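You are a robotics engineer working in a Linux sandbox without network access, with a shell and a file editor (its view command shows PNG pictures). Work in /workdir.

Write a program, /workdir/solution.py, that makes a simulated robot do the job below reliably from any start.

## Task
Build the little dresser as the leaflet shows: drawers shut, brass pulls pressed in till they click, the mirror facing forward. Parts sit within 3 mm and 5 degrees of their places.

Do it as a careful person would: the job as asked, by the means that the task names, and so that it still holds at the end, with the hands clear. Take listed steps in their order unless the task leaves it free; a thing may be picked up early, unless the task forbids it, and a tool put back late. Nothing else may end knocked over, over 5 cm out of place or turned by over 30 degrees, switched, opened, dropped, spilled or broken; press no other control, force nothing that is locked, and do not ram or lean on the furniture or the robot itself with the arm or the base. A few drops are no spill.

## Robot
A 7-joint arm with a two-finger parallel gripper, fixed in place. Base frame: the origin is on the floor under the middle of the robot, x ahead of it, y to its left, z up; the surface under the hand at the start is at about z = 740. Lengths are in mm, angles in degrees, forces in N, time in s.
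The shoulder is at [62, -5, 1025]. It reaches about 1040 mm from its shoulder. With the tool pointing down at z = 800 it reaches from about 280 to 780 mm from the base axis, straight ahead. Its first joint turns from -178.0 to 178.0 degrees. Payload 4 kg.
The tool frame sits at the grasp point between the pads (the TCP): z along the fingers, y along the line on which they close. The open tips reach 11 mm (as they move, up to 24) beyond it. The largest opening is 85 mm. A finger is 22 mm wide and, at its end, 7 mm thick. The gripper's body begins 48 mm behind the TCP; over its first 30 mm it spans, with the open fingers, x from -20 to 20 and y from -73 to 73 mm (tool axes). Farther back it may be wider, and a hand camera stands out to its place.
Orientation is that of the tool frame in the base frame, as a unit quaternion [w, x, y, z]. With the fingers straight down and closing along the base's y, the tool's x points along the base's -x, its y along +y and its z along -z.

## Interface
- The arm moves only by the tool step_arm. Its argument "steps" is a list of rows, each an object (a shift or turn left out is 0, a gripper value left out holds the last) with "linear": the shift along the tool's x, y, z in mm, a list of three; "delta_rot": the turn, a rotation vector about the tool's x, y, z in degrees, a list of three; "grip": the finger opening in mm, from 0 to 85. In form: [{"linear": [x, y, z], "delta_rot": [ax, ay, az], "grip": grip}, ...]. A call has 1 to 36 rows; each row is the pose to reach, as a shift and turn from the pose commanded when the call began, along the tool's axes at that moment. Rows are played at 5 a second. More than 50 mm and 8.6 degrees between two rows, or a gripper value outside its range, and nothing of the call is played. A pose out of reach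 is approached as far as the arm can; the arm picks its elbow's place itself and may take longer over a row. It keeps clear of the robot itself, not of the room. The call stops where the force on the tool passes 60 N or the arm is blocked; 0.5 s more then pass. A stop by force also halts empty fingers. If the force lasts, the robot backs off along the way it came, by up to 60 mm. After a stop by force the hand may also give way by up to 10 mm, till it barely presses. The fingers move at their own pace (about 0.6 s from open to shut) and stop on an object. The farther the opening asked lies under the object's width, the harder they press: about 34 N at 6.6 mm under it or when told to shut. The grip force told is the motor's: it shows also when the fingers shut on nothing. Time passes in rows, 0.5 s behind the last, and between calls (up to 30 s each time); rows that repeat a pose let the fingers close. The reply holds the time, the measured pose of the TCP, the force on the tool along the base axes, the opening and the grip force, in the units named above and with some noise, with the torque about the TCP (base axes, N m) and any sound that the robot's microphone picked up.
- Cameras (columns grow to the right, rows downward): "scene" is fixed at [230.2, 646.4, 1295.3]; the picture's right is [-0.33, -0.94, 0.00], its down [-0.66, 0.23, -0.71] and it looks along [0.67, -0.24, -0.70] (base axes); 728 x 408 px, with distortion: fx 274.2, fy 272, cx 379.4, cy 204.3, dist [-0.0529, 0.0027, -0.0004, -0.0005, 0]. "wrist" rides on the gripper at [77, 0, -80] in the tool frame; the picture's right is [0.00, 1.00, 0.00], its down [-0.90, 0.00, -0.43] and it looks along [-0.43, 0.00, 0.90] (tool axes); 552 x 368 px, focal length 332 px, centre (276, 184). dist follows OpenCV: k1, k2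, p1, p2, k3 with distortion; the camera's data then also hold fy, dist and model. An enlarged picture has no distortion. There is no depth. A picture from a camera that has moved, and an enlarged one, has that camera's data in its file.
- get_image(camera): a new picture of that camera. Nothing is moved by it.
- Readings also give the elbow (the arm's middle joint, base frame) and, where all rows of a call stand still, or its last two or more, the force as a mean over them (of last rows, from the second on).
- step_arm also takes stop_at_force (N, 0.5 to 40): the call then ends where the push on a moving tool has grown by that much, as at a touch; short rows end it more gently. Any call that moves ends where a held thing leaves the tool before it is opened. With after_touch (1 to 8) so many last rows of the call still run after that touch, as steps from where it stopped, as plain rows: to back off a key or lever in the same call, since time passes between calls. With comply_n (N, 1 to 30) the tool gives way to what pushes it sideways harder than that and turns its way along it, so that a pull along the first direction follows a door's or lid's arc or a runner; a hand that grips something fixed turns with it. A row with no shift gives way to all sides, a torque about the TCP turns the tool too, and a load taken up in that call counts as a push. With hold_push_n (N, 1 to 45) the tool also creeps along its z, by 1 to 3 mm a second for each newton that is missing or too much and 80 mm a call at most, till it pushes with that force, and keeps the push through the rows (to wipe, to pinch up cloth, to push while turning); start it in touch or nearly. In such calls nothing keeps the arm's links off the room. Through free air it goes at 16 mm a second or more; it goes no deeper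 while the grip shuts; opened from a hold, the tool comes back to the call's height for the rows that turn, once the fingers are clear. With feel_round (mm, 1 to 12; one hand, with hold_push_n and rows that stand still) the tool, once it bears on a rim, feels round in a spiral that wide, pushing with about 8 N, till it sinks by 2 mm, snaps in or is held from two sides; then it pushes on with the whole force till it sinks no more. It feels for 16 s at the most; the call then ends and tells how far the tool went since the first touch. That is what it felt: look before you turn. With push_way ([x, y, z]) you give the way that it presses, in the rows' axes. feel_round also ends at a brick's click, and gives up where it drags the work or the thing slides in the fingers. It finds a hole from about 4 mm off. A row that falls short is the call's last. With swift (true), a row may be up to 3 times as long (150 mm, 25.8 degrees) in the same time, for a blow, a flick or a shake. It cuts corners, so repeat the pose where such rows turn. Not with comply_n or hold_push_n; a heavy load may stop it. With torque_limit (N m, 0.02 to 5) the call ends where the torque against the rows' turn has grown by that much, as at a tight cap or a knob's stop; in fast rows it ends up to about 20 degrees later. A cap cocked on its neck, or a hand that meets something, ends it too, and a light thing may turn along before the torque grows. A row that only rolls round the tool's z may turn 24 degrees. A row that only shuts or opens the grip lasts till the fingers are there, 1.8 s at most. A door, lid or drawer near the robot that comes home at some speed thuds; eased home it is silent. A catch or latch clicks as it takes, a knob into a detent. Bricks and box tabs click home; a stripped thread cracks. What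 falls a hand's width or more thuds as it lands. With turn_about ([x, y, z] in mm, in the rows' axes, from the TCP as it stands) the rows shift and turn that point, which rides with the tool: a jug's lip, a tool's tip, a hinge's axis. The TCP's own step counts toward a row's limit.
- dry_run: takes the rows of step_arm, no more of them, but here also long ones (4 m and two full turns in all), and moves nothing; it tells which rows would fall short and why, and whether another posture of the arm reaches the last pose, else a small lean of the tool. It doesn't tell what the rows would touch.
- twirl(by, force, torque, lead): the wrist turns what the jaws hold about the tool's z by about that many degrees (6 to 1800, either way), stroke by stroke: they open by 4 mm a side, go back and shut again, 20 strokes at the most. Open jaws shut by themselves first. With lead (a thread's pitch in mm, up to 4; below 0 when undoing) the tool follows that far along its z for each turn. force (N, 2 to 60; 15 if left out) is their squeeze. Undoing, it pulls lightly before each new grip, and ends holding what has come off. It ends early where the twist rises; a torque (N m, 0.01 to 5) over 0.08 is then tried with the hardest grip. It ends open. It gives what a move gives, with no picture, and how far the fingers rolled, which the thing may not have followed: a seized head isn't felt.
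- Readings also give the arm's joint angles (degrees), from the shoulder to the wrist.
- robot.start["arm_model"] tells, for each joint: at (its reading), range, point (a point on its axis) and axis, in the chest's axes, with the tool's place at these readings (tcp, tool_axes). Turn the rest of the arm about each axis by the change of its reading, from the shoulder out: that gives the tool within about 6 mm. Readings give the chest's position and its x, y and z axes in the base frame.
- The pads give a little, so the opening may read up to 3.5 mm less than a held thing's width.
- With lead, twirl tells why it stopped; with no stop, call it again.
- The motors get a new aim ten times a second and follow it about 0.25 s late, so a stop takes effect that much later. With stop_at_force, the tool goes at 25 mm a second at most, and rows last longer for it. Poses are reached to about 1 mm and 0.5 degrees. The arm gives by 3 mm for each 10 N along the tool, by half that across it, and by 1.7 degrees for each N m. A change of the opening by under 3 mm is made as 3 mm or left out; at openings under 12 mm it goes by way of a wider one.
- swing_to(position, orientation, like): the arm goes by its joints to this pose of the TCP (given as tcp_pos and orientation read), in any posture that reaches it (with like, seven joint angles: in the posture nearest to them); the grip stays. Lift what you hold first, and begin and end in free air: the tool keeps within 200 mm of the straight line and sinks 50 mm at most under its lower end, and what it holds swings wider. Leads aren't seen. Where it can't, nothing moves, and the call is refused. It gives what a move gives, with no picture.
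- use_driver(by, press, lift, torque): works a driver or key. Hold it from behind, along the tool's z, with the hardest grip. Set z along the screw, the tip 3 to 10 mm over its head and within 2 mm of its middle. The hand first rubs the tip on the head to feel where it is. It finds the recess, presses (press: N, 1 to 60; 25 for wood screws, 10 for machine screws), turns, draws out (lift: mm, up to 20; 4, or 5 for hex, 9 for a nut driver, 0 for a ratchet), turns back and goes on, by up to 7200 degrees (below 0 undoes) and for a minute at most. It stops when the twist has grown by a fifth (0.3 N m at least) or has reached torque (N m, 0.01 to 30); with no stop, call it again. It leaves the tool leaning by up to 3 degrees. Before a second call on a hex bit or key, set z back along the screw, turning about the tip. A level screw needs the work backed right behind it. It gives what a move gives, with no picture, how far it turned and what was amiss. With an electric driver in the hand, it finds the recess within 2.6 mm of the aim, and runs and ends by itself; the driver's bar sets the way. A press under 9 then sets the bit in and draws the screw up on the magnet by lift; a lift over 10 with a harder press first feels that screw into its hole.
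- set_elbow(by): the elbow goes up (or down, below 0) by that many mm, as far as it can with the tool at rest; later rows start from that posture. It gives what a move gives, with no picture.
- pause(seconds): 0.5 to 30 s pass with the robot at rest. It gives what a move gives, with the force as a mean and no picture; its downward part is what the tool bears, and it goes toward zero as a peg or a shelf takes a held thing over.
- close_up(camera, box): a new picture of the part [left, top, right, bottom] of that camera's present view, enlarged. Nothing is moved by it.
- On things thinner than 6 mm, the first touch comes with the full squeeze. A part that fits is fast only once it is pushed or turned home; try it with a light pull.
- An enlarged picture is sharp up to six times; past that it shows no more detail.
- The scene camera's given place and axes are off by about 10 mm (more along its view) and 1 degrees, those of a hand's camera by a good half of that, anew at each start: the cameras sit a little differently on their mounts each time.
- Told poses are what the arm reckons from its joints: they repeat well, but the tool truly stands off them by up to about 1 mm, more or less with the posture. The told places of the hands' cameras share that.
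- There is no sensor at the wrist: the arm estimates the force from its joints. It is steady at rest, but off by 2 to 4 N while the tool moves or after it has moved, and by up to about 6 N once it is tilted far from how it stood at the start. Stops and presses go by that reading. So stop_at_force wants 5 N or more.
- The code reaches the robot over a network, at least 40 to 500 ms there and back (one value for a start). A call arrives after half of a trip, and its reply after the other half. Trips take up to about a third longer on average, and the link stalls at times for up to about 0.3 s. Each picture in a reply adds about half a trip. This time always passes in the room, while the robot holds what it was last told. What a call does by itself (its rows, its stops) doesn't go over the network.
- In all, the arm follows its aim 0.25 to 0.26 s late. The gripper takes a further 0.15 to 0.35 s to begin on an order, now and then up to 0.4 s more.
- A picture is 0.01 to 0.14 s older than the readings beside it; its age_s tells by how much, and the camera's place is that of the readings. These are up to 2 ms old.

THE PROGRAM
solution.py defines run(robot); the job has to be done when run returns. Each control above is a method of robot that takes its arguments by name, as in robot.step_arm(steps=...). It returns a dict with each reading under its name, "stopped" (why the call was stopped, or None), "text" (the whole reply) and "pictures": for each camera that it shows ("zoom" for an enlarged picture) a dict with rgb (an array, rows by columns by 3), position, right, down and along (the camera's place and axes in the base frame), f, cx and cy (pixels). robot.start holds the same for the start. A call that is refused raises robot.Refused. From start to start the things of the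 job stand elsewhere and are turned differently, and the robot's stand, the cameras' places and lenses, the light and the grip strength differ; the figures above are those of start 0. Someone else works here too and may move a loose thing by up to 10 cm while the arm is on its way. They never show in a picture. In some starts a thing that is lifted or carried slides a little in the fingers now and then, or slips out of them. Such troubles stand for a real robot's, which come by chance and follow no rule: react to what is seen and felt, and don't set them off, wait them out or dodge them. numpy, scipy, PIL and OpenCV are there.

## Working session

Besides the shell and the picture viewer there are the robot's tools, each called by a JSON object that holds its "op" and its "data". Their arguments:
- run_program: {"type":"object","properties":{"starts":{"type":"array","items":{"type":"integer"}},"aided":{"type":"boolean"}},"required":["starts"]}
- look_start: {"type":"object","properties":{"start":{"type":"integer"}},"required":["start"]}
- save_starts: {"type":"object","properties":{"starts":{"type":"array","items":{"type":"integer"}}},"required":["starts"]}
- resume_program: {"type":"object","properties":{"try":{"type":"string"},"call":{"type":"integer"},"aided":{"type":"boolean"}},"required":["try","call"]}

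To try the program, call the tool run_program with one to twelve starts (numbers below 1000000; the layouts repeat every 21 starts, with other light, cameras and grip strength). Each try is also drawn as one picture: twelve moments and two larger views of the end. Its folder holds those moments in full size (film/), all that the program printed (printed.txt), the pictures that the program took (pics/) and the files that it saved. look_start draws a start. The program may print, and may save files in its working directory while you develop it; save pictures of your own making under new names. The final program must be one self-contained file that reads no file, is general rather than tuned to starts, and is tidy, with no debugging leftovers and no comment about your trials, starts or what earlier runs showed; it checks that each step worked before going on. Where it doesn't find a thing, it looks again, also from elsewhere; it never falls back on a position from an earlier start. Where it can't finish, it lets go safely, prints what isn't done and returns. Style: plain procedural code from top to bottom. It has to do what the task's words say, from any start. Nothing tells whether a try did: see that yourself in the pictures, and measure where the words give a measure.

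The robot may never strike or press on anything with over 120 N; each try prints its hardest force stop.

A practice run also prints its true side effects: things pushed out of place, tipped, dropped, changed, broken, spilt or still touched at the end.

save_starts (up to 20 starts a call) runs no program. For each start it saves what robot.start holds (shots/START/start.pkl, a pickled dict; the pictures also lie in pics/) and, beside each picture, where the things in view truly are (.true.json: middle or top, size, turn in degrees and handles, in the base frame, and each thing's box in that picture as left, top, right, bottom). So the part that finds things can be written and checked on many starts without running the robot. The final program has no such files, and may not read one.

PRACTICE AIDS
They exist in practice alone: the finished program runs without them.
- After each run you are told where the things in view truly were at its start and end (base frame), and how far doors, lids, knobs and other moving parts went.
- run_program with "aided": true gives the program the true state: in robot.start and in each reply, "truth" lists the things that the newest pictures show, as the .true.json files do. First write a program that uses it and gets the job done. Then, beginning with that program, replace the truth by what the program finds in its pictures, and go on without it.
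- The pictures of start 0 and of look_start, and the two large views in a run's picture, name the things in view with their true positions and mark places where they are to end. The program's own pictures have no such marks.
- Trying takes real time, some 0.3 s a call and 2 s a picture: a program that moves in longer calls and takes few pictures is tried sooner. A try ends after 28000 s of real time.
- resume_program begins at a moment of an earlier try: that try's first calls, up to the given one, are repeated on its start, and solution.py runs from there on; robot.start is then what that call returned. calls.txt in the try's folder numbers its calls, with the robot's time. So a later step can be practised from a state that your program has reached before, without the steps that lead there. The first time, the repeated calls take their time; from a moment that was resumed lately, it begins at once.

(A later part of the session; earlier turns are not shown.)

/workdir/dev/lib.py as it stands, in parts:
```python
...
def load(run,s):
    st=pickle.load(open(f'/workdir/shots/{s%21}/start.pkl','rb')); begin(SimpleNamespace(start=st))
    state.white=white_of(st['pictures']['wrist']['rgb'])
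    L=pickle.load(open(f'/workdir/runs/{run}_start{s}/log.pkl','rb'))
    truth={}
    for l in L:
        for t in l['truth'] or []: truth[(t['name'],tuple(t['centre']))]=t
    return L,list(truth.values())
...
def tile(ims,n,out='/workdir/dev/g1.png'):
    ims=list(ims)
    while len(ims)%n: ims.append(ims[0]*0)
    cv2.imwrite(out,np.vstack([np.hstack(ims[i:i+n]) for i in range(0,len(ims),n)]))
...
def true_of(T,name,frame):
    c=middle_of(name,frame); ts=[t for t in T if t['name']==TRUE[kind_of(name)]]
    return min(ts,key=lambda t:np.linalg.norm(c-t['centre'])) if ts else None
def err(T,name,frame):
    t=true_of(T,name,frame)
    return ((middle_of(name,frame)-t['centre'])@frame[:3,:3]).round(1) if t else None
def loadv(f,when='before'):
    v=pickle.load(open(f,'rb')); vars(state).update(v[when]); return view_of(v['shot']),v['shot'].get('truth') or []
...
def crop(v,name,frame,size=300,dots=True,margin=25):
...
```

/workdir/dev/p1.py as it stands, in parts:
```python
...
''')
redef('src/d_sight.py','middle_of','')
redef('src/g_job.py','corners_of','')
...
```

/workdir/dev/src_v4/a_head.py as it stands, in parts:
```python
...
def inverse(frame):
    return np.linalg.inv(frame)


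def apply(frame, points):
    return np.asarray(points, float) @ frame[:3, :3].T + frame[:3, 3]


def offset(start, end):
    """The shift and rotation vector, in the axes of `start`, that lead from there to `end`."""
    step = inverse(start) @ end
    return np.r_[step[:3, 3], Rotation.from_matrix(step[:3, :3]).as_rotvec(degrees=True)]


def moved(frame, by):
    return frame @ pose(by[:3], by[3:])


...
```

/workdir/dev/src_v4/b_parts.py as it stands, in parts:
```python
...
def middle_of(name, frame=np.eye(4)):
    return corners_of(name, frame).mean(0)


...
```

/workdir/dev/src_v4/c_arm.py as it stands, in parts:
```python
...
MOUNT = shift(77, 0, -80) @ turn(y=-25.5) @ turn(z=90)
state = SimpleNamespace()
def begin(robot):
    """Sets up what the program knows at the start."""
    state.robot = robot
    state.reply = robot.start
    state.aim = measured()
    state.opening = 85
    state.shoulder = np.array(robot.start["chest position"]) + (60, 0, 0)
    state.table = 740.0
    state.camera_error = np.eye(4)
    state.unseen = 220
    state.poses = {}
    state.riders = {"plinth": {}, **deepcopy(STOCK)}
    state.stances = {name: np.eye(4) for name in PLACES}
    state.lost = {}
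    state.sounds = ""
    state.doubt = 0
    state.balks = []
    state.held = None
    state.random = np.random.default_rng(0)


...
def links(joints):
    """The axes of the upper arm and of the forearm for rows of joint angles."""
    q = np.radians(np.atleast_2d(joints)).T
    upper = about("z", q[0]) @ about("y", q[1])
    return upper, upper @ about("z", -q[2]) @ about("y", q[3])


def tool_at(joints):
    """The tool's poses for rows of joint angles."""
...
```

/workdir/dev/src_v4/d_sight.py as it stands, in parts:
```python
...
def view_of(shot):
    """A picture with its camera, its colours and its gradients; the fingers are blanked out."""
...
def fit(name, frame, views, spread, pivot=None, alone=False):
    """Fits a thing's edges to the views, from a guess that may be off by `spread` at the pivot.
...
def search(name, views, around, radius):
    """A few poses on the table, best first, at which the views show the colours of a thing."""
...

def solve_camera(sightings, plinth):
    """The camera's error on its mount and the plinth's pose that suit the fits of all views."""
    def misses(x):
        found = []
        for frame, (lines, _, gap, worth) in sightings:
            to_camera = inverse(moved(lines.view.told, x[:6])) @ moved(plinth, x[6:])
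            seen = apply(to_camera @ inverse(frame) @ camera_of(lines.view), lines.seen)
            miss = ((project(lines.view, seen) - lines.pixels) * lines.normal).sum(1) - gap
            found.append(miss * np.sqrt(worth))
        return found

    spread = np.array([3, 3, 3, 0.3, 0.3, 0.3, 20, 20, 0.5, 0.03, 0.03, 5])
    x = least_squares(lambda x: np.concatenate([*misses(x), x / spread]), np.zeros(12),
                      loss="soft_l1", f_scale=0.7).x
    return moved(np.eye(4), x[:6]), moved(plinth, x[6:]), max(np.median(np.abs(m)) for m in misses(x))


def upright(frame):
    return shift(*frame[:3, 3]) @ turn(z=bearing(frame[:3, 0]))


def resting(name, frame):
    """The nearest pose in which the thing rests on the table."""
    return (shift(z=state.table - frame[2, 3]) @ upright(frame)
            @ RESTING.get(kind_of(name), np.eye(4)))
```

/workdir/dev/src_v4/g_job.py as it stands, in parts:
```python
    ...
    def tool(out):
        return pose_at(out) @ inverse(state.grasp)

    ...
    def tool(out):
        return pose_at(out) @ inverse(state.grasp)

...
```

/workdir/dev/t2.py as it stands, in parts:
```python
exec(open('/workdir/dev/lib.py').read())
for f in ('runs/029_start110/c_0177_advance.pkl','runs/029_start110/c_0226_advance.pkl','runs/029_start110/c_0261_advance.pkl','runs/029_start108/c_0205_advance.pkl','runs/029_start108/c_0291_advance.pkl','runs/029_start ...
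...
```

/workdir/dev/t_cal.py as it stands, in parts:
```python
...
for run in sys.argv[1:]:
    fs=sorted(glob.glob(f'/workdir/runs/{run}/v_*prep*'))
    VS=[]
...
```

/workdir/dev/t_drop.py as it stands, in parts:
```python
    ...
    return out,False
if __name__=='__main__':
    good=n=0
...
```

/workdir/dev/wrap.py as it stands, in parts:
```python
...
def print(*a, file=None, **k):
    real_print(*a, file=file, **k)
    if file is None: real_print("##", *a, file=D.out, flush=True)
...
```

```bash
cd /workdir; for s in 137 143; do grep -v "swing_to\|pause" runs/030_start$s/trace.txt | head -40 | cut -c1-150; echo; done
```

```text
 v68 plinth ibrate 0.74/182 -10.2 5.9 -14.5 -0.2 0.3 0.7 e -4.6 5.4 -13.5 -0.2
 v68 plinth ibrate 0.74/181 0.0 0.0 -0.3 -0.1 0.0 -0.0 e -4.5 5.5 -13.8 -0.2
 v68 plinth ibrate 0.48/228 0.3 2.6 2.5 -0.0 -0.7 0.8 e 6.0 2.0 3.4 -0.1
 v68 plinth ibrate 0.51/228 -0.2 -0.4 0.3 0.1 -0.4 -0.2 e 5.8 1.7 3.7 -0.3
 v68 plinth ibrate 0.75/221 -2.3 4.6 -15.0 0.2 0.3 0.7 e 3.3 4.1 -14.0 -0.2
 v68 plinth ibrate 0.73/218 0.0 -0.0 -0.2 0.0 -0.1 0.0 e 3.3 4.0 -14.2 -0.2
 v68 plinth ibrate 0.70/121 -6.5 -0.2 -15.3 0.1 -0.5 0.5 e -1.0 -0.7 -14.3 -0.4
 v68 plinth ibrate 0.67/120 -0.3 -0.2 -0.6 -0.0 -0.0 0.1 e -1.4 -0.9 -14.9 -0.3
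 v68 plinth ibrate 0.58/144 -6.4 -0.9 -16.1 -0.5 -0.1 0.8 e -0.9 -1.4 -15.1 -0.1
 v68 plinth ibrate 0.60/142 -0.0 0.2 -0.3 -0.0 0.1 0.0 e -0.9 -1.1 -15.4 -0.1
 v68 plinth ibrate 0.75/216 -6.0 -5.9 -14.4 -0.3 -0.3 0.7 e -0.6 -6.4 -13.4 -0.2
 v68 plinth ibrate 0.75/216 -0.0 -0.0 -0.2 -0.1 -0.0 0.0 e -0.7 -6.4 -13.6 -0.2
 v68 plinth ibrate 0.78/175 -8.6 -1.0 -15.9 -0.5 0.1 0.7 e -3.1 -1.5 -14.9 -0.2
 v68 plinth ibrate 0.78/175 0.0 0.0 -0.2 -0.1 -0.0 0.0 e -3.1 -1.4 -15.1 -0.2
 v68 plinth ibrate 0.55/384 0.5 -1.9 -4.0 -0.5 -0.5 0.5 e 6.0 -2.5 -3.1 -0.4
 v68 plinth ibrate 0.53/375 -0.1 0.0 0.1 -0.0 -0.1 -0.0 e 5.9 -2.5 -3.0 -0.4
 v68 plinth ibrate 0.65/252 -5.5 -0.6 -5.7 0.1 0.3 0.5 e -0.1 -1.2 -4.7 -0.4
 v68 plinth ibrate 0.67/256 -0.0 0.1 -0.3 0.0 0.1 -0.0 e -0.1 -1.1 -4.9 -0.4
 v68 plinth ibrate 0.72/241 -4.8 0.5 -15.7 0.2 -0.0 0.7 e 0.7 -0.0 -14.7 -0.2
 v68 plinth ibrate 0.71/241 -0.0 -0.0 -0.0 0.0 -0.0 0.0 e 0.7 -0.0 -14.8 -0.2
 v106 plinth ibrate 0.75/179 -9.2 5.0 -14.7 -0.3 0.3 0.3 e -4.7 5.3 -13.7 -0.2
 v106 plinth ibrate 0.72/180 0.1 0.0 -0.3 -0.1 0.1 0.0 e -4.6 5.4 -14.0 -0.2
 v106 plinth ibrate 0.47/226 1.4 1.4 2.5 -0.0 -0.5 0.4 e 6.0 1.6 3.5 -0.1
 v106 plinth ibrate 0.53/227 -0.2 -0.4 0.2 0.2 -0.4 -0.2 e 5.8 1.3 3.6 -0.3
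 v106 plinth ibrate 0.75/218 -1.2 3.9 -15.1 0.2 0.1 0.4 e 3.3 4.1 -14.1 -0.2
 v106 plinth ibrate 0.77/219 0.0 -0.0 -0.1 0.0 -0.0 0.0 e 3.3 4.1 -14.3 -0.2
 v106 plinth ibrate 0.69/118 -5.4 -1.2 -15.6 0.1 -0.6 0.3 e -1.0 -1.0 -14.6 -0.3
 v106 plinth ibrate 0.70/119 -0.2 -0.1 -0.4 -0.0 -0.0 -0.0 e -1.2 -1.0 -15.0 -0.3
 v106 plinth ibrate 0.62/143 -5.4 -1.6 -16.2 -0.4 -0.1 0.4 e -0.9 -1.3 -15.2 -0.1
 v106 plinth ibrate 0.59/142 0.0 0.3 -0.4 -0.0 0.0 0.0 e -0.9 -1.1 -15.6 -0.1
 v106 plinth ibrate 0.73/214 -5.0 -6.8 -14.1 -0.3 -0.3 0.4 e -0.6 -6.6 -13.1 -0.2
 v106 plinth ibrate 0.75/214 -0.0 -0.0 -0.1 -0.1 -0.0 0.0 e -0.6 -6.6 -13.3 -0.1
 v106 plinth ibrate 0.79/175 -7.5 -1.9 -15.8 -0.4 -0.0 0.3 e -3.0 -1.6 -14.8 -0.2
 v106 plinth ibrate 0.78/174 0.0 0.0 -0.2 -0.0 0.0 -0.0 e -3.0 -1.5 -15.0 -0.2
 v106 plinth ibrate 0.70/239 -5.7 -1.1 -15.9 -0.4 -0.1 0.4 e -1.3 -0.8 -14.9 -0.2
 v106 plinth ibrate 0.69/238 0.0 0.0 -0.0 -0.0 0.0 0.0 e -1.2 -0.7 -15.0 -0.2
 v106 plinth ibrate 0.70/255 -4.3 -1.6 -5.3 0.0 0.1 0.3 e 0.1 -1.3 -4.3 -0.3
 v106 plinth ibrate 0.69/256 -0.0 -0.1 -0.1 0.0 0.0 0.0 e 0.1 -1.4 -4.4 -0.3
 v106 plinth ibrate 0.72/239 -3.8 -0.5 -15.7 0.2 -0.1 0.4 e 0.7 -0.2 -14.7 -0.2
 v106 plinth ibrate 0.72/239 -0.0 -0.0 -0.0 0.0 -0.0 0.0 e 0.7 -0.3 -14.8 -0.2

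 #16 views_from [ -19.5 -119.7   -7.9] at [96.9, 420.1, 1165.6] F [ 1 -1  0] w 85.1  
 v70 plinth ibrate 0.98/228 -0.7 0.0 -4.3 -0.3 0.0 0.1 e 0.4 -2.2 -3.3 -0.6
 v70 plinth ibrate 0.98/228 0.0 0.0 -0.0 -0.0 0.0 0.0 e 0.4 -2.2 -3.4 -0.6
 v70 plinth ibrate 0.96/225 0.9 0.0 -3.8 0.1 0.0 0.2 e 2.0 -2.2 -2.8 -0.6
 v70 plinth ibrate 0.95/225 0.0 0.0 -0.1 0.0 -0.0 0.0 e 2.0 -2.2 -2.9 -0.6
 v70 plinth ibrate 0.90/219 -1.3 0.7 -4.3 0.1 0.0 0.2 e -0.2 -1.5 -3.3 -0.6
 v70 plinth ibrate 0.89/220 0.0 0.0 0.0 -0.0 -0.0 0.0 e -0.2 -1.5 -3.3 -0.6
 v70 plinth ibrate 0.89/204 -3.2 5.6 -3.3 0.4 -0.1 0.3 e -2.1 3.4 -2.4 -0.5
 v70 plinth ibrate 0.89/204 -0.0 -0.0 -0.0 0.0 -0.0 -0.0 e -2.1 3.4 -2.4 -0.5
 v70 plinth ibrate 0.89/212 -2.4 -0.5 -4.2 -0.4 -0.5 0.2 e -1.3 -2.8 -3.2 -0.6
 v70 plinth ibrate 0.88/210 -0.0 -0.0 -0.0 -0.1 -0.0 0.0 e -1.3 -2.8 -3.2 -0.5
 v70 plinth ibrate 0.95/257 -1.8 0.1 -3.3 -0.3 -0.6 -0.1 e -0.6 -2.2 -2.4 -0.8
 v70 plinth ibrate 0.95/254 -0.0 -0.0 -0.1 -0.0 -0.1 0.0 e -0.6 -2.2 -2.4 -0.8
 v70 plinth ibrate 0.83/261 -1.5 1.4 -3.9 -0.7 0.0 0.1 e -0.4 -1.0 -2.9 -0.7
 v70 plinth ibrate 0.84/261 -0.0 0.0 -0.0 -0.1 -0.0 0.0 e -0.4 -0.9 -2.9 -0.7
 v70 plinth ibrate 0.91/319 -2.7 1.0 -4.3 -0.3 -0.2 0.0 e -1.6 -1.2 -3.3 -0.7
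 v70 plinth ibrate 0.90/320 -0.0 0.0 -0.0 -0.0 -0.0 0.0 e -1.6 -1.2 -3.4 -0.7
 v70 plinth ibrate 0.97/349 -1.7 -1.7 -3.6 0.0 -0.3 0.1 e -0.5 -3.9 -2.6 -0.6
 v70 plinth ibrate 0.97/347 -0.0 -0.0 -0.0 -0.0 -0.0 0.0 e -0.6 -4.0 -2.6 -0.6
 v70 plinth ibrate 0.95/326 1.0 -0.6 -3.6 0.2 0.0 0.2 e 2.1 -2.8 -2.6 -0.5
 v70 plinth ibrate 0.95/326 -0.0 -0.0 -0.0 0.0 -0.0 0.0 e 2.1 -2.8 -2.6 -0.5
 v110 plinth ibrate 0.96/229 -0.4 0.9 -4.3 -0.2 0.0 0.1 e 0.1 -1.9 -3.3 -0.6
 v110 plinth ibrate 0.97/229 -0.0 0.0 -0.0 -0.0 -0.0 -0.0 e 0.1 -1.9 -3.3 -0.6
 v110 plinth ibrate 0.96/224 1.6 0.5 -4.0 0.0 -0.0 0.1 e 2.1 -2.2 -3.0 -0.6
 v110 plinth ibrate 0.96/224 0.0 0.0 -0.1 0.0 -0.1 -0.0 e 2.1 -2.2 -3.1 -0.6
 v110 plinth ibrate 0.90/218 -0.6 1.4 -4.2 0.1 0.1 0.1 e -0.1 -1.4 -3.2 -0.6
 v110 plinth ibrate 0.92/218 0.0 0.0 -0.0 0.0 -0.0 -0.0 e -0.1 -1.4 -3.2 -0.6
 v110 plinth ibrate 0.88/204 -2.3 6.1 -3.4 0.4 -0.1 0.2 e -1.7 3.3 -2.4 -0.4
 v110 plinth ibrate 0.88/204 -0.0 -0.0 -0.0 0.1 0.0 0.0 e -1.7 3.3 -2.4 -0.4
 v110 plinth ibrate 0.90/211 -2.0 0.0 -4.1 -0.4 -0.5 0.1 e -1.5 -2.8 -3.1 -0.6
 v110 plinth ibrate 0.90/211 -0.0 0.0 -0.0 -0.1 -0.0 0.0 e -1.5 -2.8 -3.1 -0.6
 v110 plinth ibrate 0.96/260 -1.1 0.7 -3.3 -0.3 -0.6 -0.1 e -0.5 -2.1 -2.3 -0.8
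 v110 plinth ibrate 0.96/259 -0.0 -0.0 -0.1 -0.0 -0.1 0.0 e -0.5 -2.1 -2.4 -0.8
 v110 plinth ibrate 0.83/263 -1.2 1.8 -3.7 -0.6 -0.1 -0.0 e -0.7 -1.1 -2.7 -0.7
 v110 plinth ibrate 0.83/263 -0.0 0.0 -0.0 -0.1 -0.0 0.0 e -0.7 -1.1 -2.7 -0.7
 v110 plinth ibrate 0.91/317 -2.1 1.7 -4.4 -0.2 -0.3 -0.1 e -1.5 -1.1 -3.4 -0.8
 v110 plinth ibrate 0.91/316 -0.0 0.0 -0.0 -0.0 -0.0 0.0 e -1.5 -1.1 -3.4 -0.8
 v110 plinth ibrate 0.98/357 -1.3 -1.0 -3.5 0.0 -0.3 0.1 e -0.7 -3.8 -2.5 -0.6
 v110 plinth ibrate 0.98/358 -0.0 -0.0 -0.0 -0.0 -0.0 0.0 e -0.7 -3.8 -2.5 -0.6
 v110 plinth ibrate 0.96/325 1.5 -0.3 -3.5 0.2 0.1 0.1 e 2.0 -3.1 -2.5 -0.6
```

```bash
cd /workdir; for s in 136 145; do sed -n '/^== top/,/placed top/p' runs/030_start$s/trace.txt | grep -v "swing_to\|pause" | head -34 | cut -c1-150; echo; done
```

```text
== top from call 265, real 1365 s
-- plan #265 top 0 w22 tool [  0.   0.  46. 180.   0.   0.]  0s
 v268 plinth resser 0.92/427 -0.3 0.1 0.1 0.0 0.0 -0.0 e -0.6 -1.2 1.1 -0.4
 v268 left side resser 0.86/49 0.0 -0.3 -0.0 0.1 0.0 0.2 e 0.3 -0.7 0.3 -0.3
 v268 right side resser 0.83/101 0.0 -0.1 -0.0 0.0 -0.2 -0.2 e -0.5 0.1 0.7 -0.5
 #269 take g60 at [283.5, 407.5, 1025.6] F [ 1 -3 -2] w 60.9  
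 v273 top refine 0.78/223 0.3 -1.2 -0.7 -0.1 0.1 -0.2 e -0.4 0.5 -0.7 -0.2
 #274 take g40 at [-10.2, 544.9, 860.6] F [ 2 -3  1] w 39.4  
 #275 take [ 0.6  0.7 55.3] at [-9.9, 546.0, 805.7] F [ 2 -3  1] w 39.4  
 #276 take [ 0.  0. 20.] at [-10.0, 546.2, 785.6] F [ 2 -3 -1] w 39.4  
 #277 take g0 at [-10.0, 546.2, 785.7] F [ 2 -3 -1] w 0.0  
 #278 take g40 at [-10.0, 546.2, 785.7] F [ 2 -3 -1] w 40.1  
 #279 take [  0.  -0. -75.] at [-10.4, 546.6, 860.9] F [ 2 -2  2] w 40.1  
## At the top: the fingers missed the top.
-- recover #279 lost [] held None
 #280 withdraw g40.1 at [-10.3, 546.5, 860.6] F [ 2 -2  2] w 40.1  
 v287 plinth refine 0.85/831 0.3 0.4 0.5 -0.0 -0.0 0.1 e -0.3 -0.7 1.5 -0.3
 v287 right side _parts 0.86/84 -0.1 -0.2 -0.0 0.2 0.0 0.1 e -0.4 -0.1 1.3 -0.3
 v287 left side _parts 0.92/80 -0.1 0.0 -0.4 -0.1 -0.1 0.2 e 0.3 -0.7 0.2 -0.0
 v287 back _parts 0.91/106 0.0 0.1 -2.2 -0.3 -0.2 0.1 e -0.7 -1.1 -1.6 0.0
 v287 drawer 1 _parts 0.82/41 -0.1 0.1 -0.2 0.3 -0.0 -0.1 e 0.4 -0.4 0.4 -0.3
 v287 drawer 2 _parts 0.89/73 0.0 -0.3 -0.4 0.1 0.0 -0.2 e 0.5 -0.8 0.1 -0.4
 v287 drawer 3 _parts 0.86/340 0.2 -0.4 0.0 -0.5 -0.1 -0.1 e 0.9 -0.5 -0.3 -0.4
-- plan #287 top -6 w22 tool [  0.   0.  46. 180.   0.   0.]  0s
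 v290 plinth resser 0.92/503 -0.3 -0.0 -0.1 0.0 -0.1 -0.0 e -0.6 -0.7 1.4 -0.4
 v290 left side resser 0.93/99 -0.1 0.1 -0.0 -0.0 -0.0 -0.2 e 0.1 -0.7 0.4 -0.5
 v290 right side resser 0.87/75 -0.1 -0.2 -0.0 0.0 -0.1 -0.1 e -0.9 -0.0 1.4 -0.5
 #291 take g60 at [283.1, 408.4, 1027.0] F [-2 -3 -1] w 59.8  
 v294 top refine 0.01/226 0.2 2.3 0.0 0.0 -0.0 0.1 e -75.4 38.9 0.0 -0.1
-- plan #297 top -3 w22 tool [  0.   0.  46. 180.   0.   0.]  0s
 v301 plinth resser 0.90/603 0.1 0.1 0.1 0.1 -0.1 0.0 e -0.5 -0.5 1.5 -0.4
 v301 left side resser 0.89/108 -0.0 0.1 -0.0 -0.0 0.0 0.1 e 0.1 -0.5 0.3 -0.4
 v301 right side resser 0.82/107 -0.0 -0.3 -0.0 0.0 -0.0 -0.1 e -0.9 -0.3 1.6 -0.6
 #302 take g60 at [283.4, 408.6, 1026.5] F [ 1 -2  2] w 59.8  

== top from call 248, real 1311 s
-- plan #248 top 0 w22 tool [  0.   0.  46. 180.   0.   0.]  0s
 v251 plinth resser 0.86/468 0.2 0.5 0.2 -0.0 -0.1 0.1 e -1.4 -1.1 0.5 -0.1
 v251 left side resser 0.84/56 0.1 -0.2 -0.0 0.0 0.4 0.2 e -0.6 0.1 -0.2 0.3
 v251 right side resser 0.79/44 0.1 -0.1 -0.0 0.0 -0.1 -0.2 e -1.3 -0.5 0.7 -0.3
 #252 take g60 at [340.4, 371.1, 1025.7] F [ 0  1 -1] w 60.8  
 v258 top refine 0.88/236 0.1 0.4 -0.5 -0.2 -0.0 -0.0 e 0.9 0.1 -0.5 -0.0
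 #259 take g40 at [47.5, 509.4, 861.0] F [ 0  2 -1] w 39.7  
 #260 take [ 0.1  0.1 55.6] at [47.6, 508.7, 805.3] F [0 1 0] w 39.7  
 #261 take [ 0.  0. 20.] at [47.7, 509.5, 785.2] F [1 0 0] w 39.7  
 #262 take g0 at [47.7, 509.5, 785.2] F [0 0 0] w 0.0  
 #263 take g40 at [47.7, 509.6, 785.3] F [0 0 0] w 40.0  
 #264 take [ -0.   0. -75.] at [47.7, 509.3, 859.9] F [-1  2  0] w 40.0  
## At the top: the fingers missed the top.
-- recover #264 lost [] held None
 #265 withdraw g40.0 at [47.7, 509.2, 859.7] F [-1  2  0] w 40.0  
 v272 plinth refine 0.76/791 -0.2 0.7 -0.6 0.0 -0.1 -0.0 e -1.6 -0.3 0.4 -0.1
 v272 right side _parts 0.85/193 0.1 0.4 -0.6 0.0 -0.2 0.2 e -1.4 0.3 -0.1 -0.1
 v272 left side _parts 0.89/106 -0.0 -0.2 -0.1 -0.0 -0.0 -0.2 e -0.7 0.3 -0.2 0.2
 v272 back _parts 0.65/101 0.2 0.4 -0.4 -0.1 0.4 0.1 e 0.5 0.3 -0.1 0.3
 v272 drawer 1 _parts 0.56/6 0.1 0.0 -0.0 -0.1 -0.0 0.0 e -1.6 0.4 -0.5 -0.1
 v272 drawer 2 _parts 0.45/9 0.0 0.1 -0.0 0.0 0.1 0.1 e -0.2 0.6 -0.4 0.1
 v272 drawer 3 _parts 0.69/326 0.0 -0.0 -0.2 0.5 -0.1 -0.0 e 0.1 0.6 -0.2 -0.0
-- plan #272 top -2 w22 tool [  0.   0.  46. 180.   0.   0.]  0s
 v275 plinth resser 0.90/488 0.5 0.1 0.3 0.0 -0.1 0.0 e -1.1 -0.1 0.7 -0.0
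 v275 left side resser 0.91/83 0.0 -0.0 -0.0 -0.0 0.1 -0.0 e -0.2 0.6 -0.0 0.3
 v275 right side resser 0.78/44 0.0 0.2 0.0 -0.0 -0.0 -0.0 e -1.0 0.2 0.9 -0.3
 #276 take g60 at [340.0, 371.4, 1025.4] F [0 2 0] w 60.2  
 v282 top refine 0.01/238 3.0 0.2 -0.2 -0.0 -0.0 -0.3 e -50.9 38.2 -0.2 -0.3
-- plan #286 top -2 w22 tool [  0.   0.  46. 180.   0.   0.]  0s
 v290 plinth resser 0.80/495 -0.9 -0.3 0.0 -0.0 0.1 -0.0 e -2.1 -0.5 0.7 -0.1
 v290 left side resser 0.69/14 -0.1 -0.0 -0.0 0.0 -0.2 -0.2 e -1.3 0.3 0.2 0.1
 v290 right side resser 0.84/112 -0.1 -0.2 -0.0 0.0 -0.4 0.1 e -2.2 -0.3 0.7 -0.2
 #291 take g60 at [339.8, 371.5, 1026.1] F [ 0  3 -1] w 60.2  
```

```bash
cd /workdir; export OMP_NUM_THREADS=1; ls runs/030_start137/v_* | head -30 | xargs -n1 basename | xargs; cat > dev/t_cal2.py <<'E'
exec(open('/workdir/dev/lib.py').read())
import os
def cal_views(run):
    fs=sorted(glob.glob(f'runs/{run}/v_*prep*'))
    out=[]
    for f in fs:
        v=pickle.load(open(f,'rb'))
        if 'plinth' in v['before']['poses'] and len(v['before']['poses'])>5 and np.allclose(v['before']['camera_error'],np.eye(4)): out.append(f)
    tr=open(f'runs/{run}/trace.txt').read()
    import re
    n=int(re.search(r' v(\d+) plinth ibrate',tr).group(1))
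    return [f for f in out if int(os.path.basename(f)[2:6])<=n]
if __name__=='__main__':
  for run in sys.argv[1:]:
    fs=cal_views(run); views=[loadv(f)[0] for f in fs]; T=loadv(fs[-1])[1]
    plinth=resting('plinth',state.poses['plinth']); print(run,len(views),err(T,'plinth',plinth))
    sightings=[]; ims=[]
    for view in views:
        frame = fit("plinth", plinth, [view], (9, 9, 5, 0.8, 0.8, 1.5))[0]
        frame, share, matches = fit("plinth", frame, [view], (2, 2, 2, 0.5, 0.5, 0.5))
        ims.append(crop(view,'plinth',frame,400))
        if share > 0.5: sightings.append((frame, matches[0]))
    error, p, miss = solve_camera(sightings, plinth)
    print(len(sightings),offset(np.eye(4),error),err(T,'plinth',p),miss)
    tile(ims[:12],4,f'dev/g{1+sys.argv[1:].index(run)}.png')
E
python3 dev/t_cal2.py 030_start137 030_start143
```

```text
v_0004_prep_views_from.pkl v_0007_prep_views_from.pkl v_0011_prep_views_from.pkl v_0015_prep_views_from.pkl v_0019_prep_views_from.pkl v_0023_prep_views_from.pkl v_0026_prep_views_from.pkl v_0029_prep_views_from.pkl v_0032_prep_views_from.pkl v_0035_prep_views_from.pkl v_0039_prep_views_from.pkl v_0042_prep_views_from.pkl v_0045_prep_views_from.pkl v_0049_prep_views_from.pkl v_0052_prep_views_from.pkl v_0056_prep_views_from.pkl v_0059_prep_views_from.pkl v_0062_prep_views_from.pkl v_0065_prep_views_from.pkl v_0068_prep_views_from.pkl v_0073_prep_views_from.pkl v_0077_prep_views_from.pkl v_0080_prep_views_from.pkl v_0083_prep_views_from.pkl v_0087_prep_views_from.pkl v_0090_prep_views_from.pkl v_0094_prep_views_from.pkl v_0097_prep_views_from.pkl v_0100_prep_views_from.pkl v_0103_prep_views_from.pkl
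030_start137 10 [ 5.5 -0.5  1. ]
10 [ -1.7    3.72 -14.58  -0.42   0.14  -0.69] [-0.3  0.3  1.3] 0.8853719912806381
030_start143 10 [ 1.1 -2.2  1. ]
10 [-2.29  0.23 -7.2  -0.11  0.43 -0.94] [-0.4 -1.4  4.4] 1.0726696189051599
```

View /workdir/dev/g1.png

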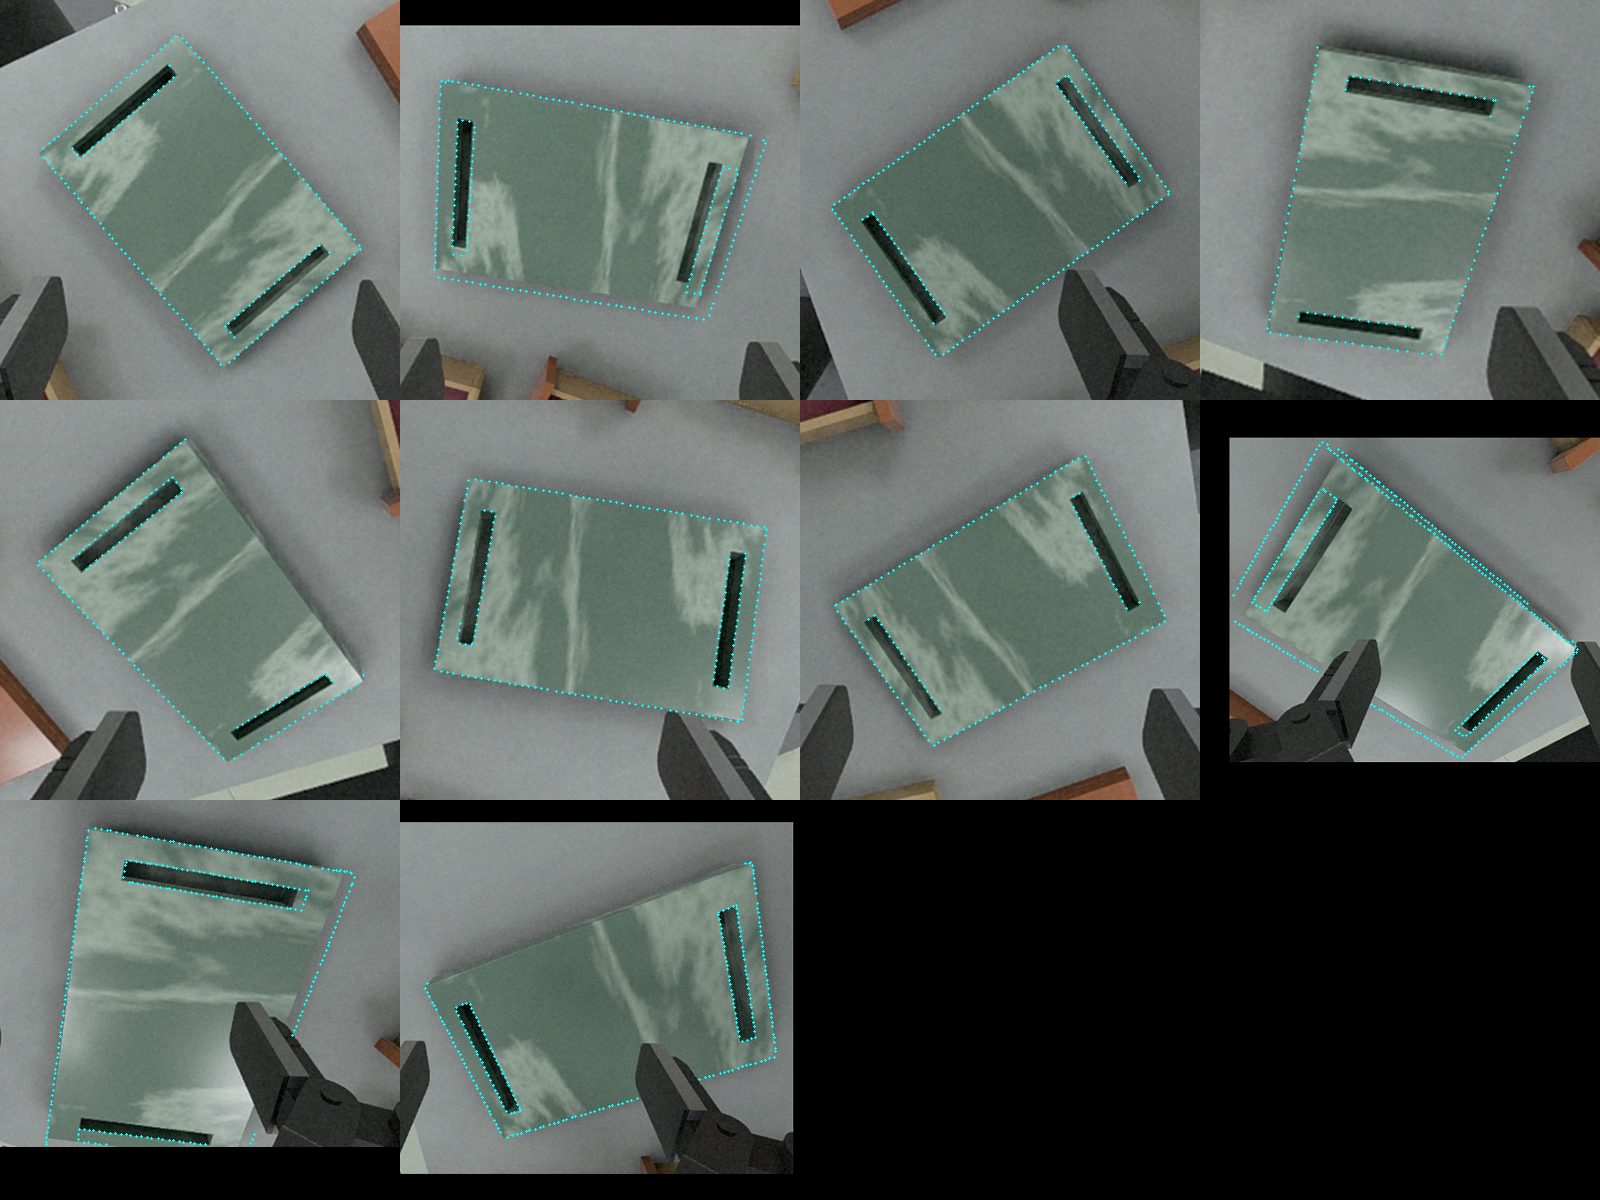

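```bash
cd /workdir; export OMP_NUM_THREADS=1; grep -h "^camera" runs/0[23]*/trace.txt | sort | uniq | cut -c1-80 | awk '{print}' | head -60; cat > dev/t2.py <<'E'
import sys; argv=sys.argv[1:]; sys.argv=sys.argv[:1]
exec(open('/workdir/dev/t_cal2.py').read())
import inspect
src=open('src/d_sight.py').read()
i=src.index('def solve_camera'); j=src.index('def upright')
exec(src[i:j].replace("max(np.median(np.abs(m)) for m in misses(x))","np.array([np.median(np.abs(m)) for m in misses(x)])"))
for run in argv:
    fs=cal_views(run); views=[loadv(f)[0] for f in fs]; T=loadv(fs[-1])[1]
    plinth=resting('plinth',state.poses['plinth'])
    sightings=[]
    for view in views:
        frame = fit("plinth", plinth, [view], (9, 9, 5, 0.8, 0.8, 1.5))[0]
        frame, share, matches = fit("plinth", frame, [view], (2, 2, 2, 0.5, 0.5, 0.5))
        if share > 0.5: sightings.append((frame, matches[0]))
    error, p, miss = solve_camera(sightings, plinth)
    print(run,len(sightings),offset(np.eye(4),error),err(T,'plinth',p),miss)
    if run.endswith('143'):
        for f in fs:
            v=pickle.load(open(f,'rb')); print(os.path.basename(f)[:6],v['before']['reply']['joint angles'],v['before']['reply']['tcp_pos'],view_of(v['shot']).tool[:3,3],v['shot'].get('age_s'))
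E
python3 dev/t2.py 030_start143 030_start13{4,5,6,8,9} 030_start14{0,1,2,4,5}
```

```text
camera [ -3.65  -2.64 -11.65  -0.23  -0.74   0.56]
camera [ -5.49  -1.23 -10.94  -0.22   1.15  -0.31]
camera [ -7.44   1.14 -11.16   0.61  -0.02  -0.39]
camera [ 0.03 -4.52 -9.16 -0.09 -0.05 -0.18]
camera [ 0.06 -3.28  8.37  0.23 -0.02 -0.15]
camera [ 0.11  0.67  0.92 -0.23 -0.35  0.3 ]
camera [ 0.38  3.33 -4.59 -0.12 -0.67  0.37]
camera [ 0.41 -0.85 -5.61 -0.09  0.14  0.07]
camera [ 0.72 -3.68 -0.69 -0.2  -0.55 -0.11]
camera [ 0.91 -0.98  1.7  -0.4   0.16 -0.32]
camera [ 0.95  2.54  1.62 -0.2   0.11 -0.03]
camera [ 1.13  0.32 -1.06  0.14  0.57 -0.16]
camera [ 1.28  4.   -2.3   0.54 -0.46 -0.26]
camera [ 1.58  0.39 -4.79  0.08 -0.03 -0.33]
camera [ 1.75 -5.84 -9.27 -0.59 -0.16  0.27]
camera [ 1.77  7.01 -5.94 -0.3   0.52  0.48]
camera [ 2.09  1.96  2.03 -0.16  0.13  0.2 ]
camera [ 3.17 -2.76  3.7   0.04  0.47  0.17]
camera [ 3.48 -4.32  9.1  -0.38  0.06  0.08]
camera [ 4.29 -1.98  2.78 -0.16 -0.4   0.45]
camera [ 9.14 -7.86  1.7   0.07 -0.31  0.53]
camera [-0.09  0.6  -0.23 -0.58 -0.24  0.29]
camera [-0.41 -4.69 -6.12  0.24  0.35 -0.28]
camera [-0.49 -0.46  7.9   0.41  0.61  0.46]
camera [-0.5  -2.71  4.4  -0.05  0.27  0.04]
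camera [-0.59  1.12 -0.67  0.31  0.29 -0.17]
camera [-1.52  2.96 -3.79 -0.33 -0.14  0.71]
camera [-1.9  -3.86  4.77  0.52  0.07 -0.51]
camera [-1.92  3.08 -3.58 -0.04 -0.04 -0.05]
camera [-2.71  0.54 -8.9   0.19  0.32 -0.47]
camera [-3.4  -5.67  5.98 -0.5  -0.46  0.  ]
camera [-3.92  0.72 -3.15 -0.27  0.46  0.01]
camera [-3.96 -1.41  3.47 -0.01  0.09 -0.14]
camera [-4.14 -3.15 -7.17 -0.45 -0.28 -0.3 ]
camera [-5.42  1.04  8.11  0.01  0.46 -0.19]
camera [1.27 4.   8.51 0.55 0.16 0.05]
030_start143 10 [-2.29  0.23 -7.2  -0.11  0.43 -0.94] [-0.4 -1.4  4.4] [0.67 0.41 0.17 1.07 0.38 0.41 0.41 0.43 0.24 0.37]
v_0039 [45.9, 60.5, -4.2, 25.2, -13.7, 113.3, 135.8] [393.3, 477.4, 976.8] [393.01 477.39 976.83] 0.03
v_0042 [59.6, 36.5, 0.6, 63.7, -1.1, 79.9, 88.8] [340.1, 483.8, 998.1] [339.64 483.88 997.89] 0.051
v_0046 [44.2, 20.9, -2.4, 106.8, -31.1, 42.1, 78.0] [305.5, 417.4, 946.8] [305.08 417.66 946.55] 0.038
v_0050 [76.5, 19.3, 37.4, 123.8, -91.5, 19.9, 97.0] [389.6, 409.1, 950.9] [389.14 409.5  950.67] 0.037
v_0055 [48.3, 35.7, -0.1, 65.1, 0.3, 78.7, -35.7] [430.1, 416.0, 998.1] [429.82 416.51 998.12] 0.03
v_0058 [79.4, 56.4, 2.3, 40.5, 26.6, 94.1, -111.0] [321.1, 566.8, 953.4] [320.6  567.04 953.13] 0.052
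v_0061 [60.3, 40.0, 0.4, 59.9, 7.7, 87.2, -133.1] [365.7, 449.6, 988.4] [365.52 449.81 988.32] 0.041
v_0064 [54.5, 38.3, -0.9, 87.5, 6.8, 51.7, -61.6] [384.0, 420.6, 863.1] [383.4  420.75 862.86] 0.037
v_0067 [61.2, 46.1, -0.9, 73.4, 1.4, 55.0, -4.8] [349.0, 532.7, 853.4] [348.55 533.07 853.6 ] 0.024
v_0070 [61.4, 37.0, 1.5, 90.0, -7.0, 50.2, 61.9] [294.8, 465.4, 863.1] [294.7  465.77 862.81] 0.027
030_start134 10 [ 0.95  2.54  1.62 -0.2   0.11 -0.03] [ 0.3 -1.2  1.3] [0.28 0.26 0.19 0.23 0.24 0.27 0.16 0.22 0.22 0.14]
030_start135 10 [-0.59  1.12 -0.67  0.31  0.29 -0.17] [ 0.4 -0.7  1.1] [0.2  0.21 0.27 0.24 0.29 0.25 0.27 0.38 0.13 0.24]
030_start136 11 [-4.14 -3.15 -7.17 -0.45 -0.28 -0.3 ] [0.3 0.1 0.5] [0.2  0.22 0.22 0.17 0.24 0.25 0.15 0.16 0.22 0.29 0.25]
030_start138 9 [ -5.49  -1.23 -10.94  -0.22   1.15  -0.31] [-0.2  0.1  0.4] [0.17 0.14 0.25 0.19 0.17 0.2  0.22 0.59 0.16]
030_start139 9 [ 1.75 -5.84 -9.27 -0.59 -0.16  0.27] [ 0.7 -0.2  0.7] [0.15 0.21 0.15 0.15 0.19 0.18 0.21 0.43 0.16]
030_start140 17 [ -3.34  -2.7  -10.88  -0.21  -0.76   0.59] [-0.7 -0.6  0.2] [0.35 0.17 0.15 0.19 0.19 0.23 0.23 0.2  0.19 0.29 0.26 0.18 0.28 0.2  0.56 0.44 0.22]
030_start141 11 [ 0.41 -0.85 -5.61 -0.09  0.14  0.07] [-0.1  0.5  0.6] [0.18 0.18 0.28 0.42 0.22 0.22 0.27 0.33 0.25 0.19 0.36]
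030_start142 11 [-1.9  -3.86  4.77  0.52  0.07 -0.51] [0.1 0.6 0.5] [0.26 0.27 0.24 0.27 0.3  0.32 0.28 0.27 0.24 0.23 0.33]
030_start144 10 [1.27 4.   8.51 0.55 0.16 0.05] [ 0.2 -0.4  1.1] [0.14 0.29 0.28 0.16 0.2  0.34 0.21 0.27 0.26 0.28]
030_start145 11 [-0.49 -0.46  7.9   0.41  0.61  0.46] [-0.8 -0.1  0.5] [0.3  0.39 0.37 0.3  0.32 0.3  0.28 0.34 0.32 0.18 0.29]
```

View /workdir/dev/g2.png

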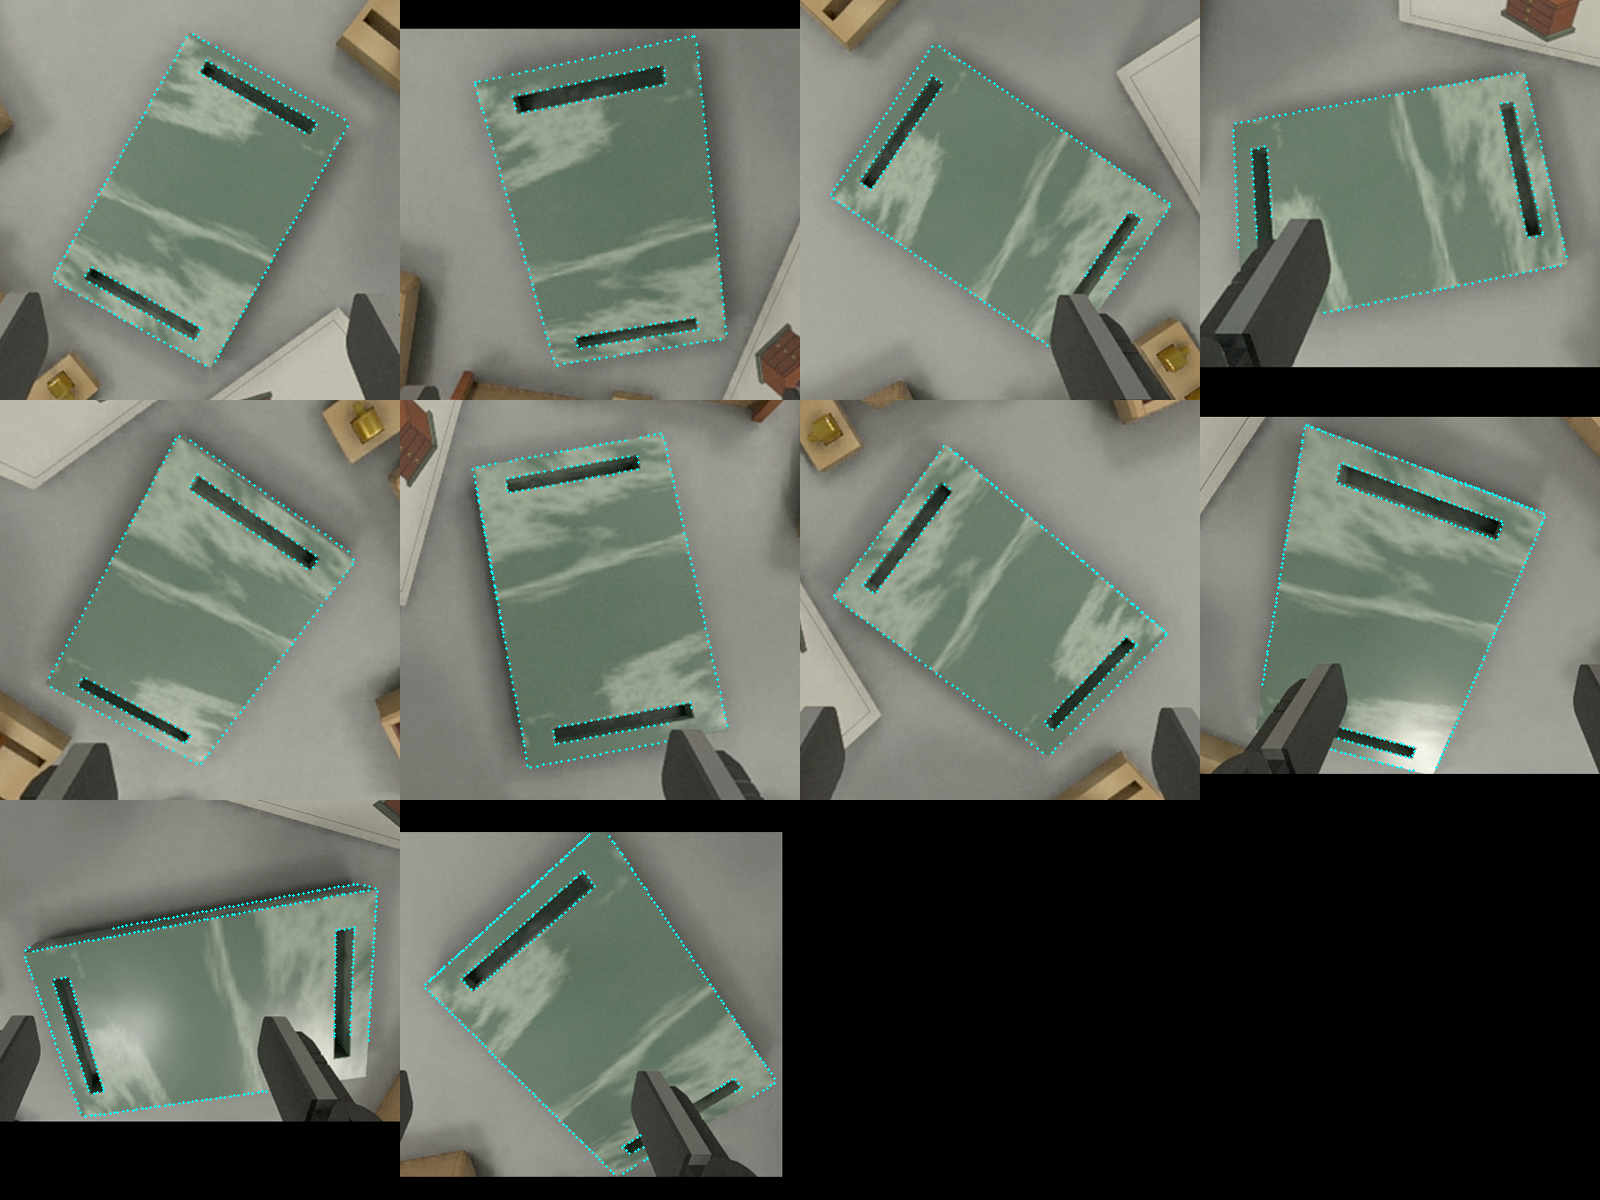

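```bash
cd /workdir; export OMP_NUM_THREADS=1; cat > dev/mk_cal.py <<'E'
import sys; argv=sys.argv[1:]; sys.argv=sys.argv[:1]
exec(open('/workdir/dev/t_cal2.py').read())
out={}
for run in [os.path.basename(r) for r in sorted(glob.glob('runs/030_*')+glob.glob('runs/026_*')+glob.glob('runs/027_*'))]:
    try: fs=cal_views(run)[:11]
    except Exception as e: continue
    if not fs: continue
    views=[]
    for f in fs:
        v,T=loadv(f); v.joints=np.array(state.reply['joint angles']); views.append(v)
    plinth=resting('plinth',state.poses['plinth']); sightings=[]
    for view in views:
        frame = fit("plinth", plinth, [view], (9, 9, 9, 0.8, 0.8, 1.5))[0]
        frame = fit("plinth", frame, [view], (5, 5, 5, 0.8, 0.8, 1))[0]
        frame, share, matches = fit("plinth", frame, [view], (2, 2, 2, 0.5, 0.5, 0.5))
        l,_,gap,worth=matches[0]
        if share>0.6: sightings.append(dict(frame=frame,told=view.told,joints=view.joints,focus=view.focus,centre=view.centre,seen=l.seen,pixels=l.pixels,normal=l.normal,gap=gap,worth=worth,share=share))
    out[run]=dict(s=sightings,plinth=plinth,T=true_of(T,'plinth',plinth),shoulder=state.shoulder,fs=fs); print(run,len(fs),len(sightings),flush=True)
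pickle.dump(out,open('dev/cal.pkl','wb'))
E
python3 dev/mk_cal.py | xargs
cat > dev/t2.py <<'E'
exec(open('/workdir/dev/lib.py').read())
C=pickle.load(open('dev/cal.pkl','rb'))
def solve(c,sj,sv=None):
    state.shoulder=c['shoulder']; S=c['s']; J=np.array([s['joints'] for s in S]); T0=tool_at(J)
    def misses(x):
        T1=tool_at(J+x[12:19]); out=[]
        for s,a,b in zip(S,T0,T1):
            cam=s['told']@inverse(MOUNT)@inverse(a)@b@MOUNT
            seen=apply(inverse(moved(cam,x[:6]))@moved(c['plinth'],x[6:12])@inverse(s['frame'])@s['told'],s['seen'])
            out.append((((s['centre']+s['focus']*seen[:,:2]/seen[:,2:])-s['pixels'])*s['normal']).sum(1)-s['gap']); out[-1]*=np.sqrt(s['worth'])
        return out
    spread=np.r_[3.5,3.5,7,.4,.4,.4,20,20,.5,.03,.03,5,sj]
    x=least_squares(lambda x:np.concatenate([*misses(x),x/spread]),np.zeros(19),loss='soft_l1',f_scale=.7).x
    m=np.array([np.median(np.abs(m)) for m in misses(x)])
    return x,m,(middle_of('plinth',moved(c['plinth'],x[6:12]))-c['T']['centre'])
for run,c in C.items():
    if not c['T']: continue
    for sj in (np.full(7,1e-4),np.r_[1e-4,np.full(5,.1),1e-4]):
        x,m,e=solve(c,sj); print(run[-3:],x[:6],x[13:18],'miss %.2f %.2f'%(m.mean(),m.max()),e.round(1))
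E
timeout 500 python3 dev/t2.py
```

```text
026_start117 9 9 026_start118 9 9 026_start119 11 11 027_start120 10 10 027_start121 11 11 027_start122 11 11 027_start123 10 10 027_start124 11 11 030_start134 10 10 030_start135 10 10 030_start136 11 11 030_start137 10 10 030_start138 9 9 030_start139 9 9Traceback (most recent call last):
  File "/workdir/dev/mk_cal.py", line 16, in <module>
    l,_,gap,worth=matches[0]
                  ~~~~~~~^^^
IndexError: list index out of range
Traceback (most recent call last):
  File "/workdir/dev/t2.py", line 2, in <module>
    C=pickle.load(open('dev/cal.pkl','rb'))
                  ~~~~^^^^^^^^^^^^^^^^^^^^
FileNotFoundError: [Errno 2] No such file or directory: 'dev/cal.pkl'
```

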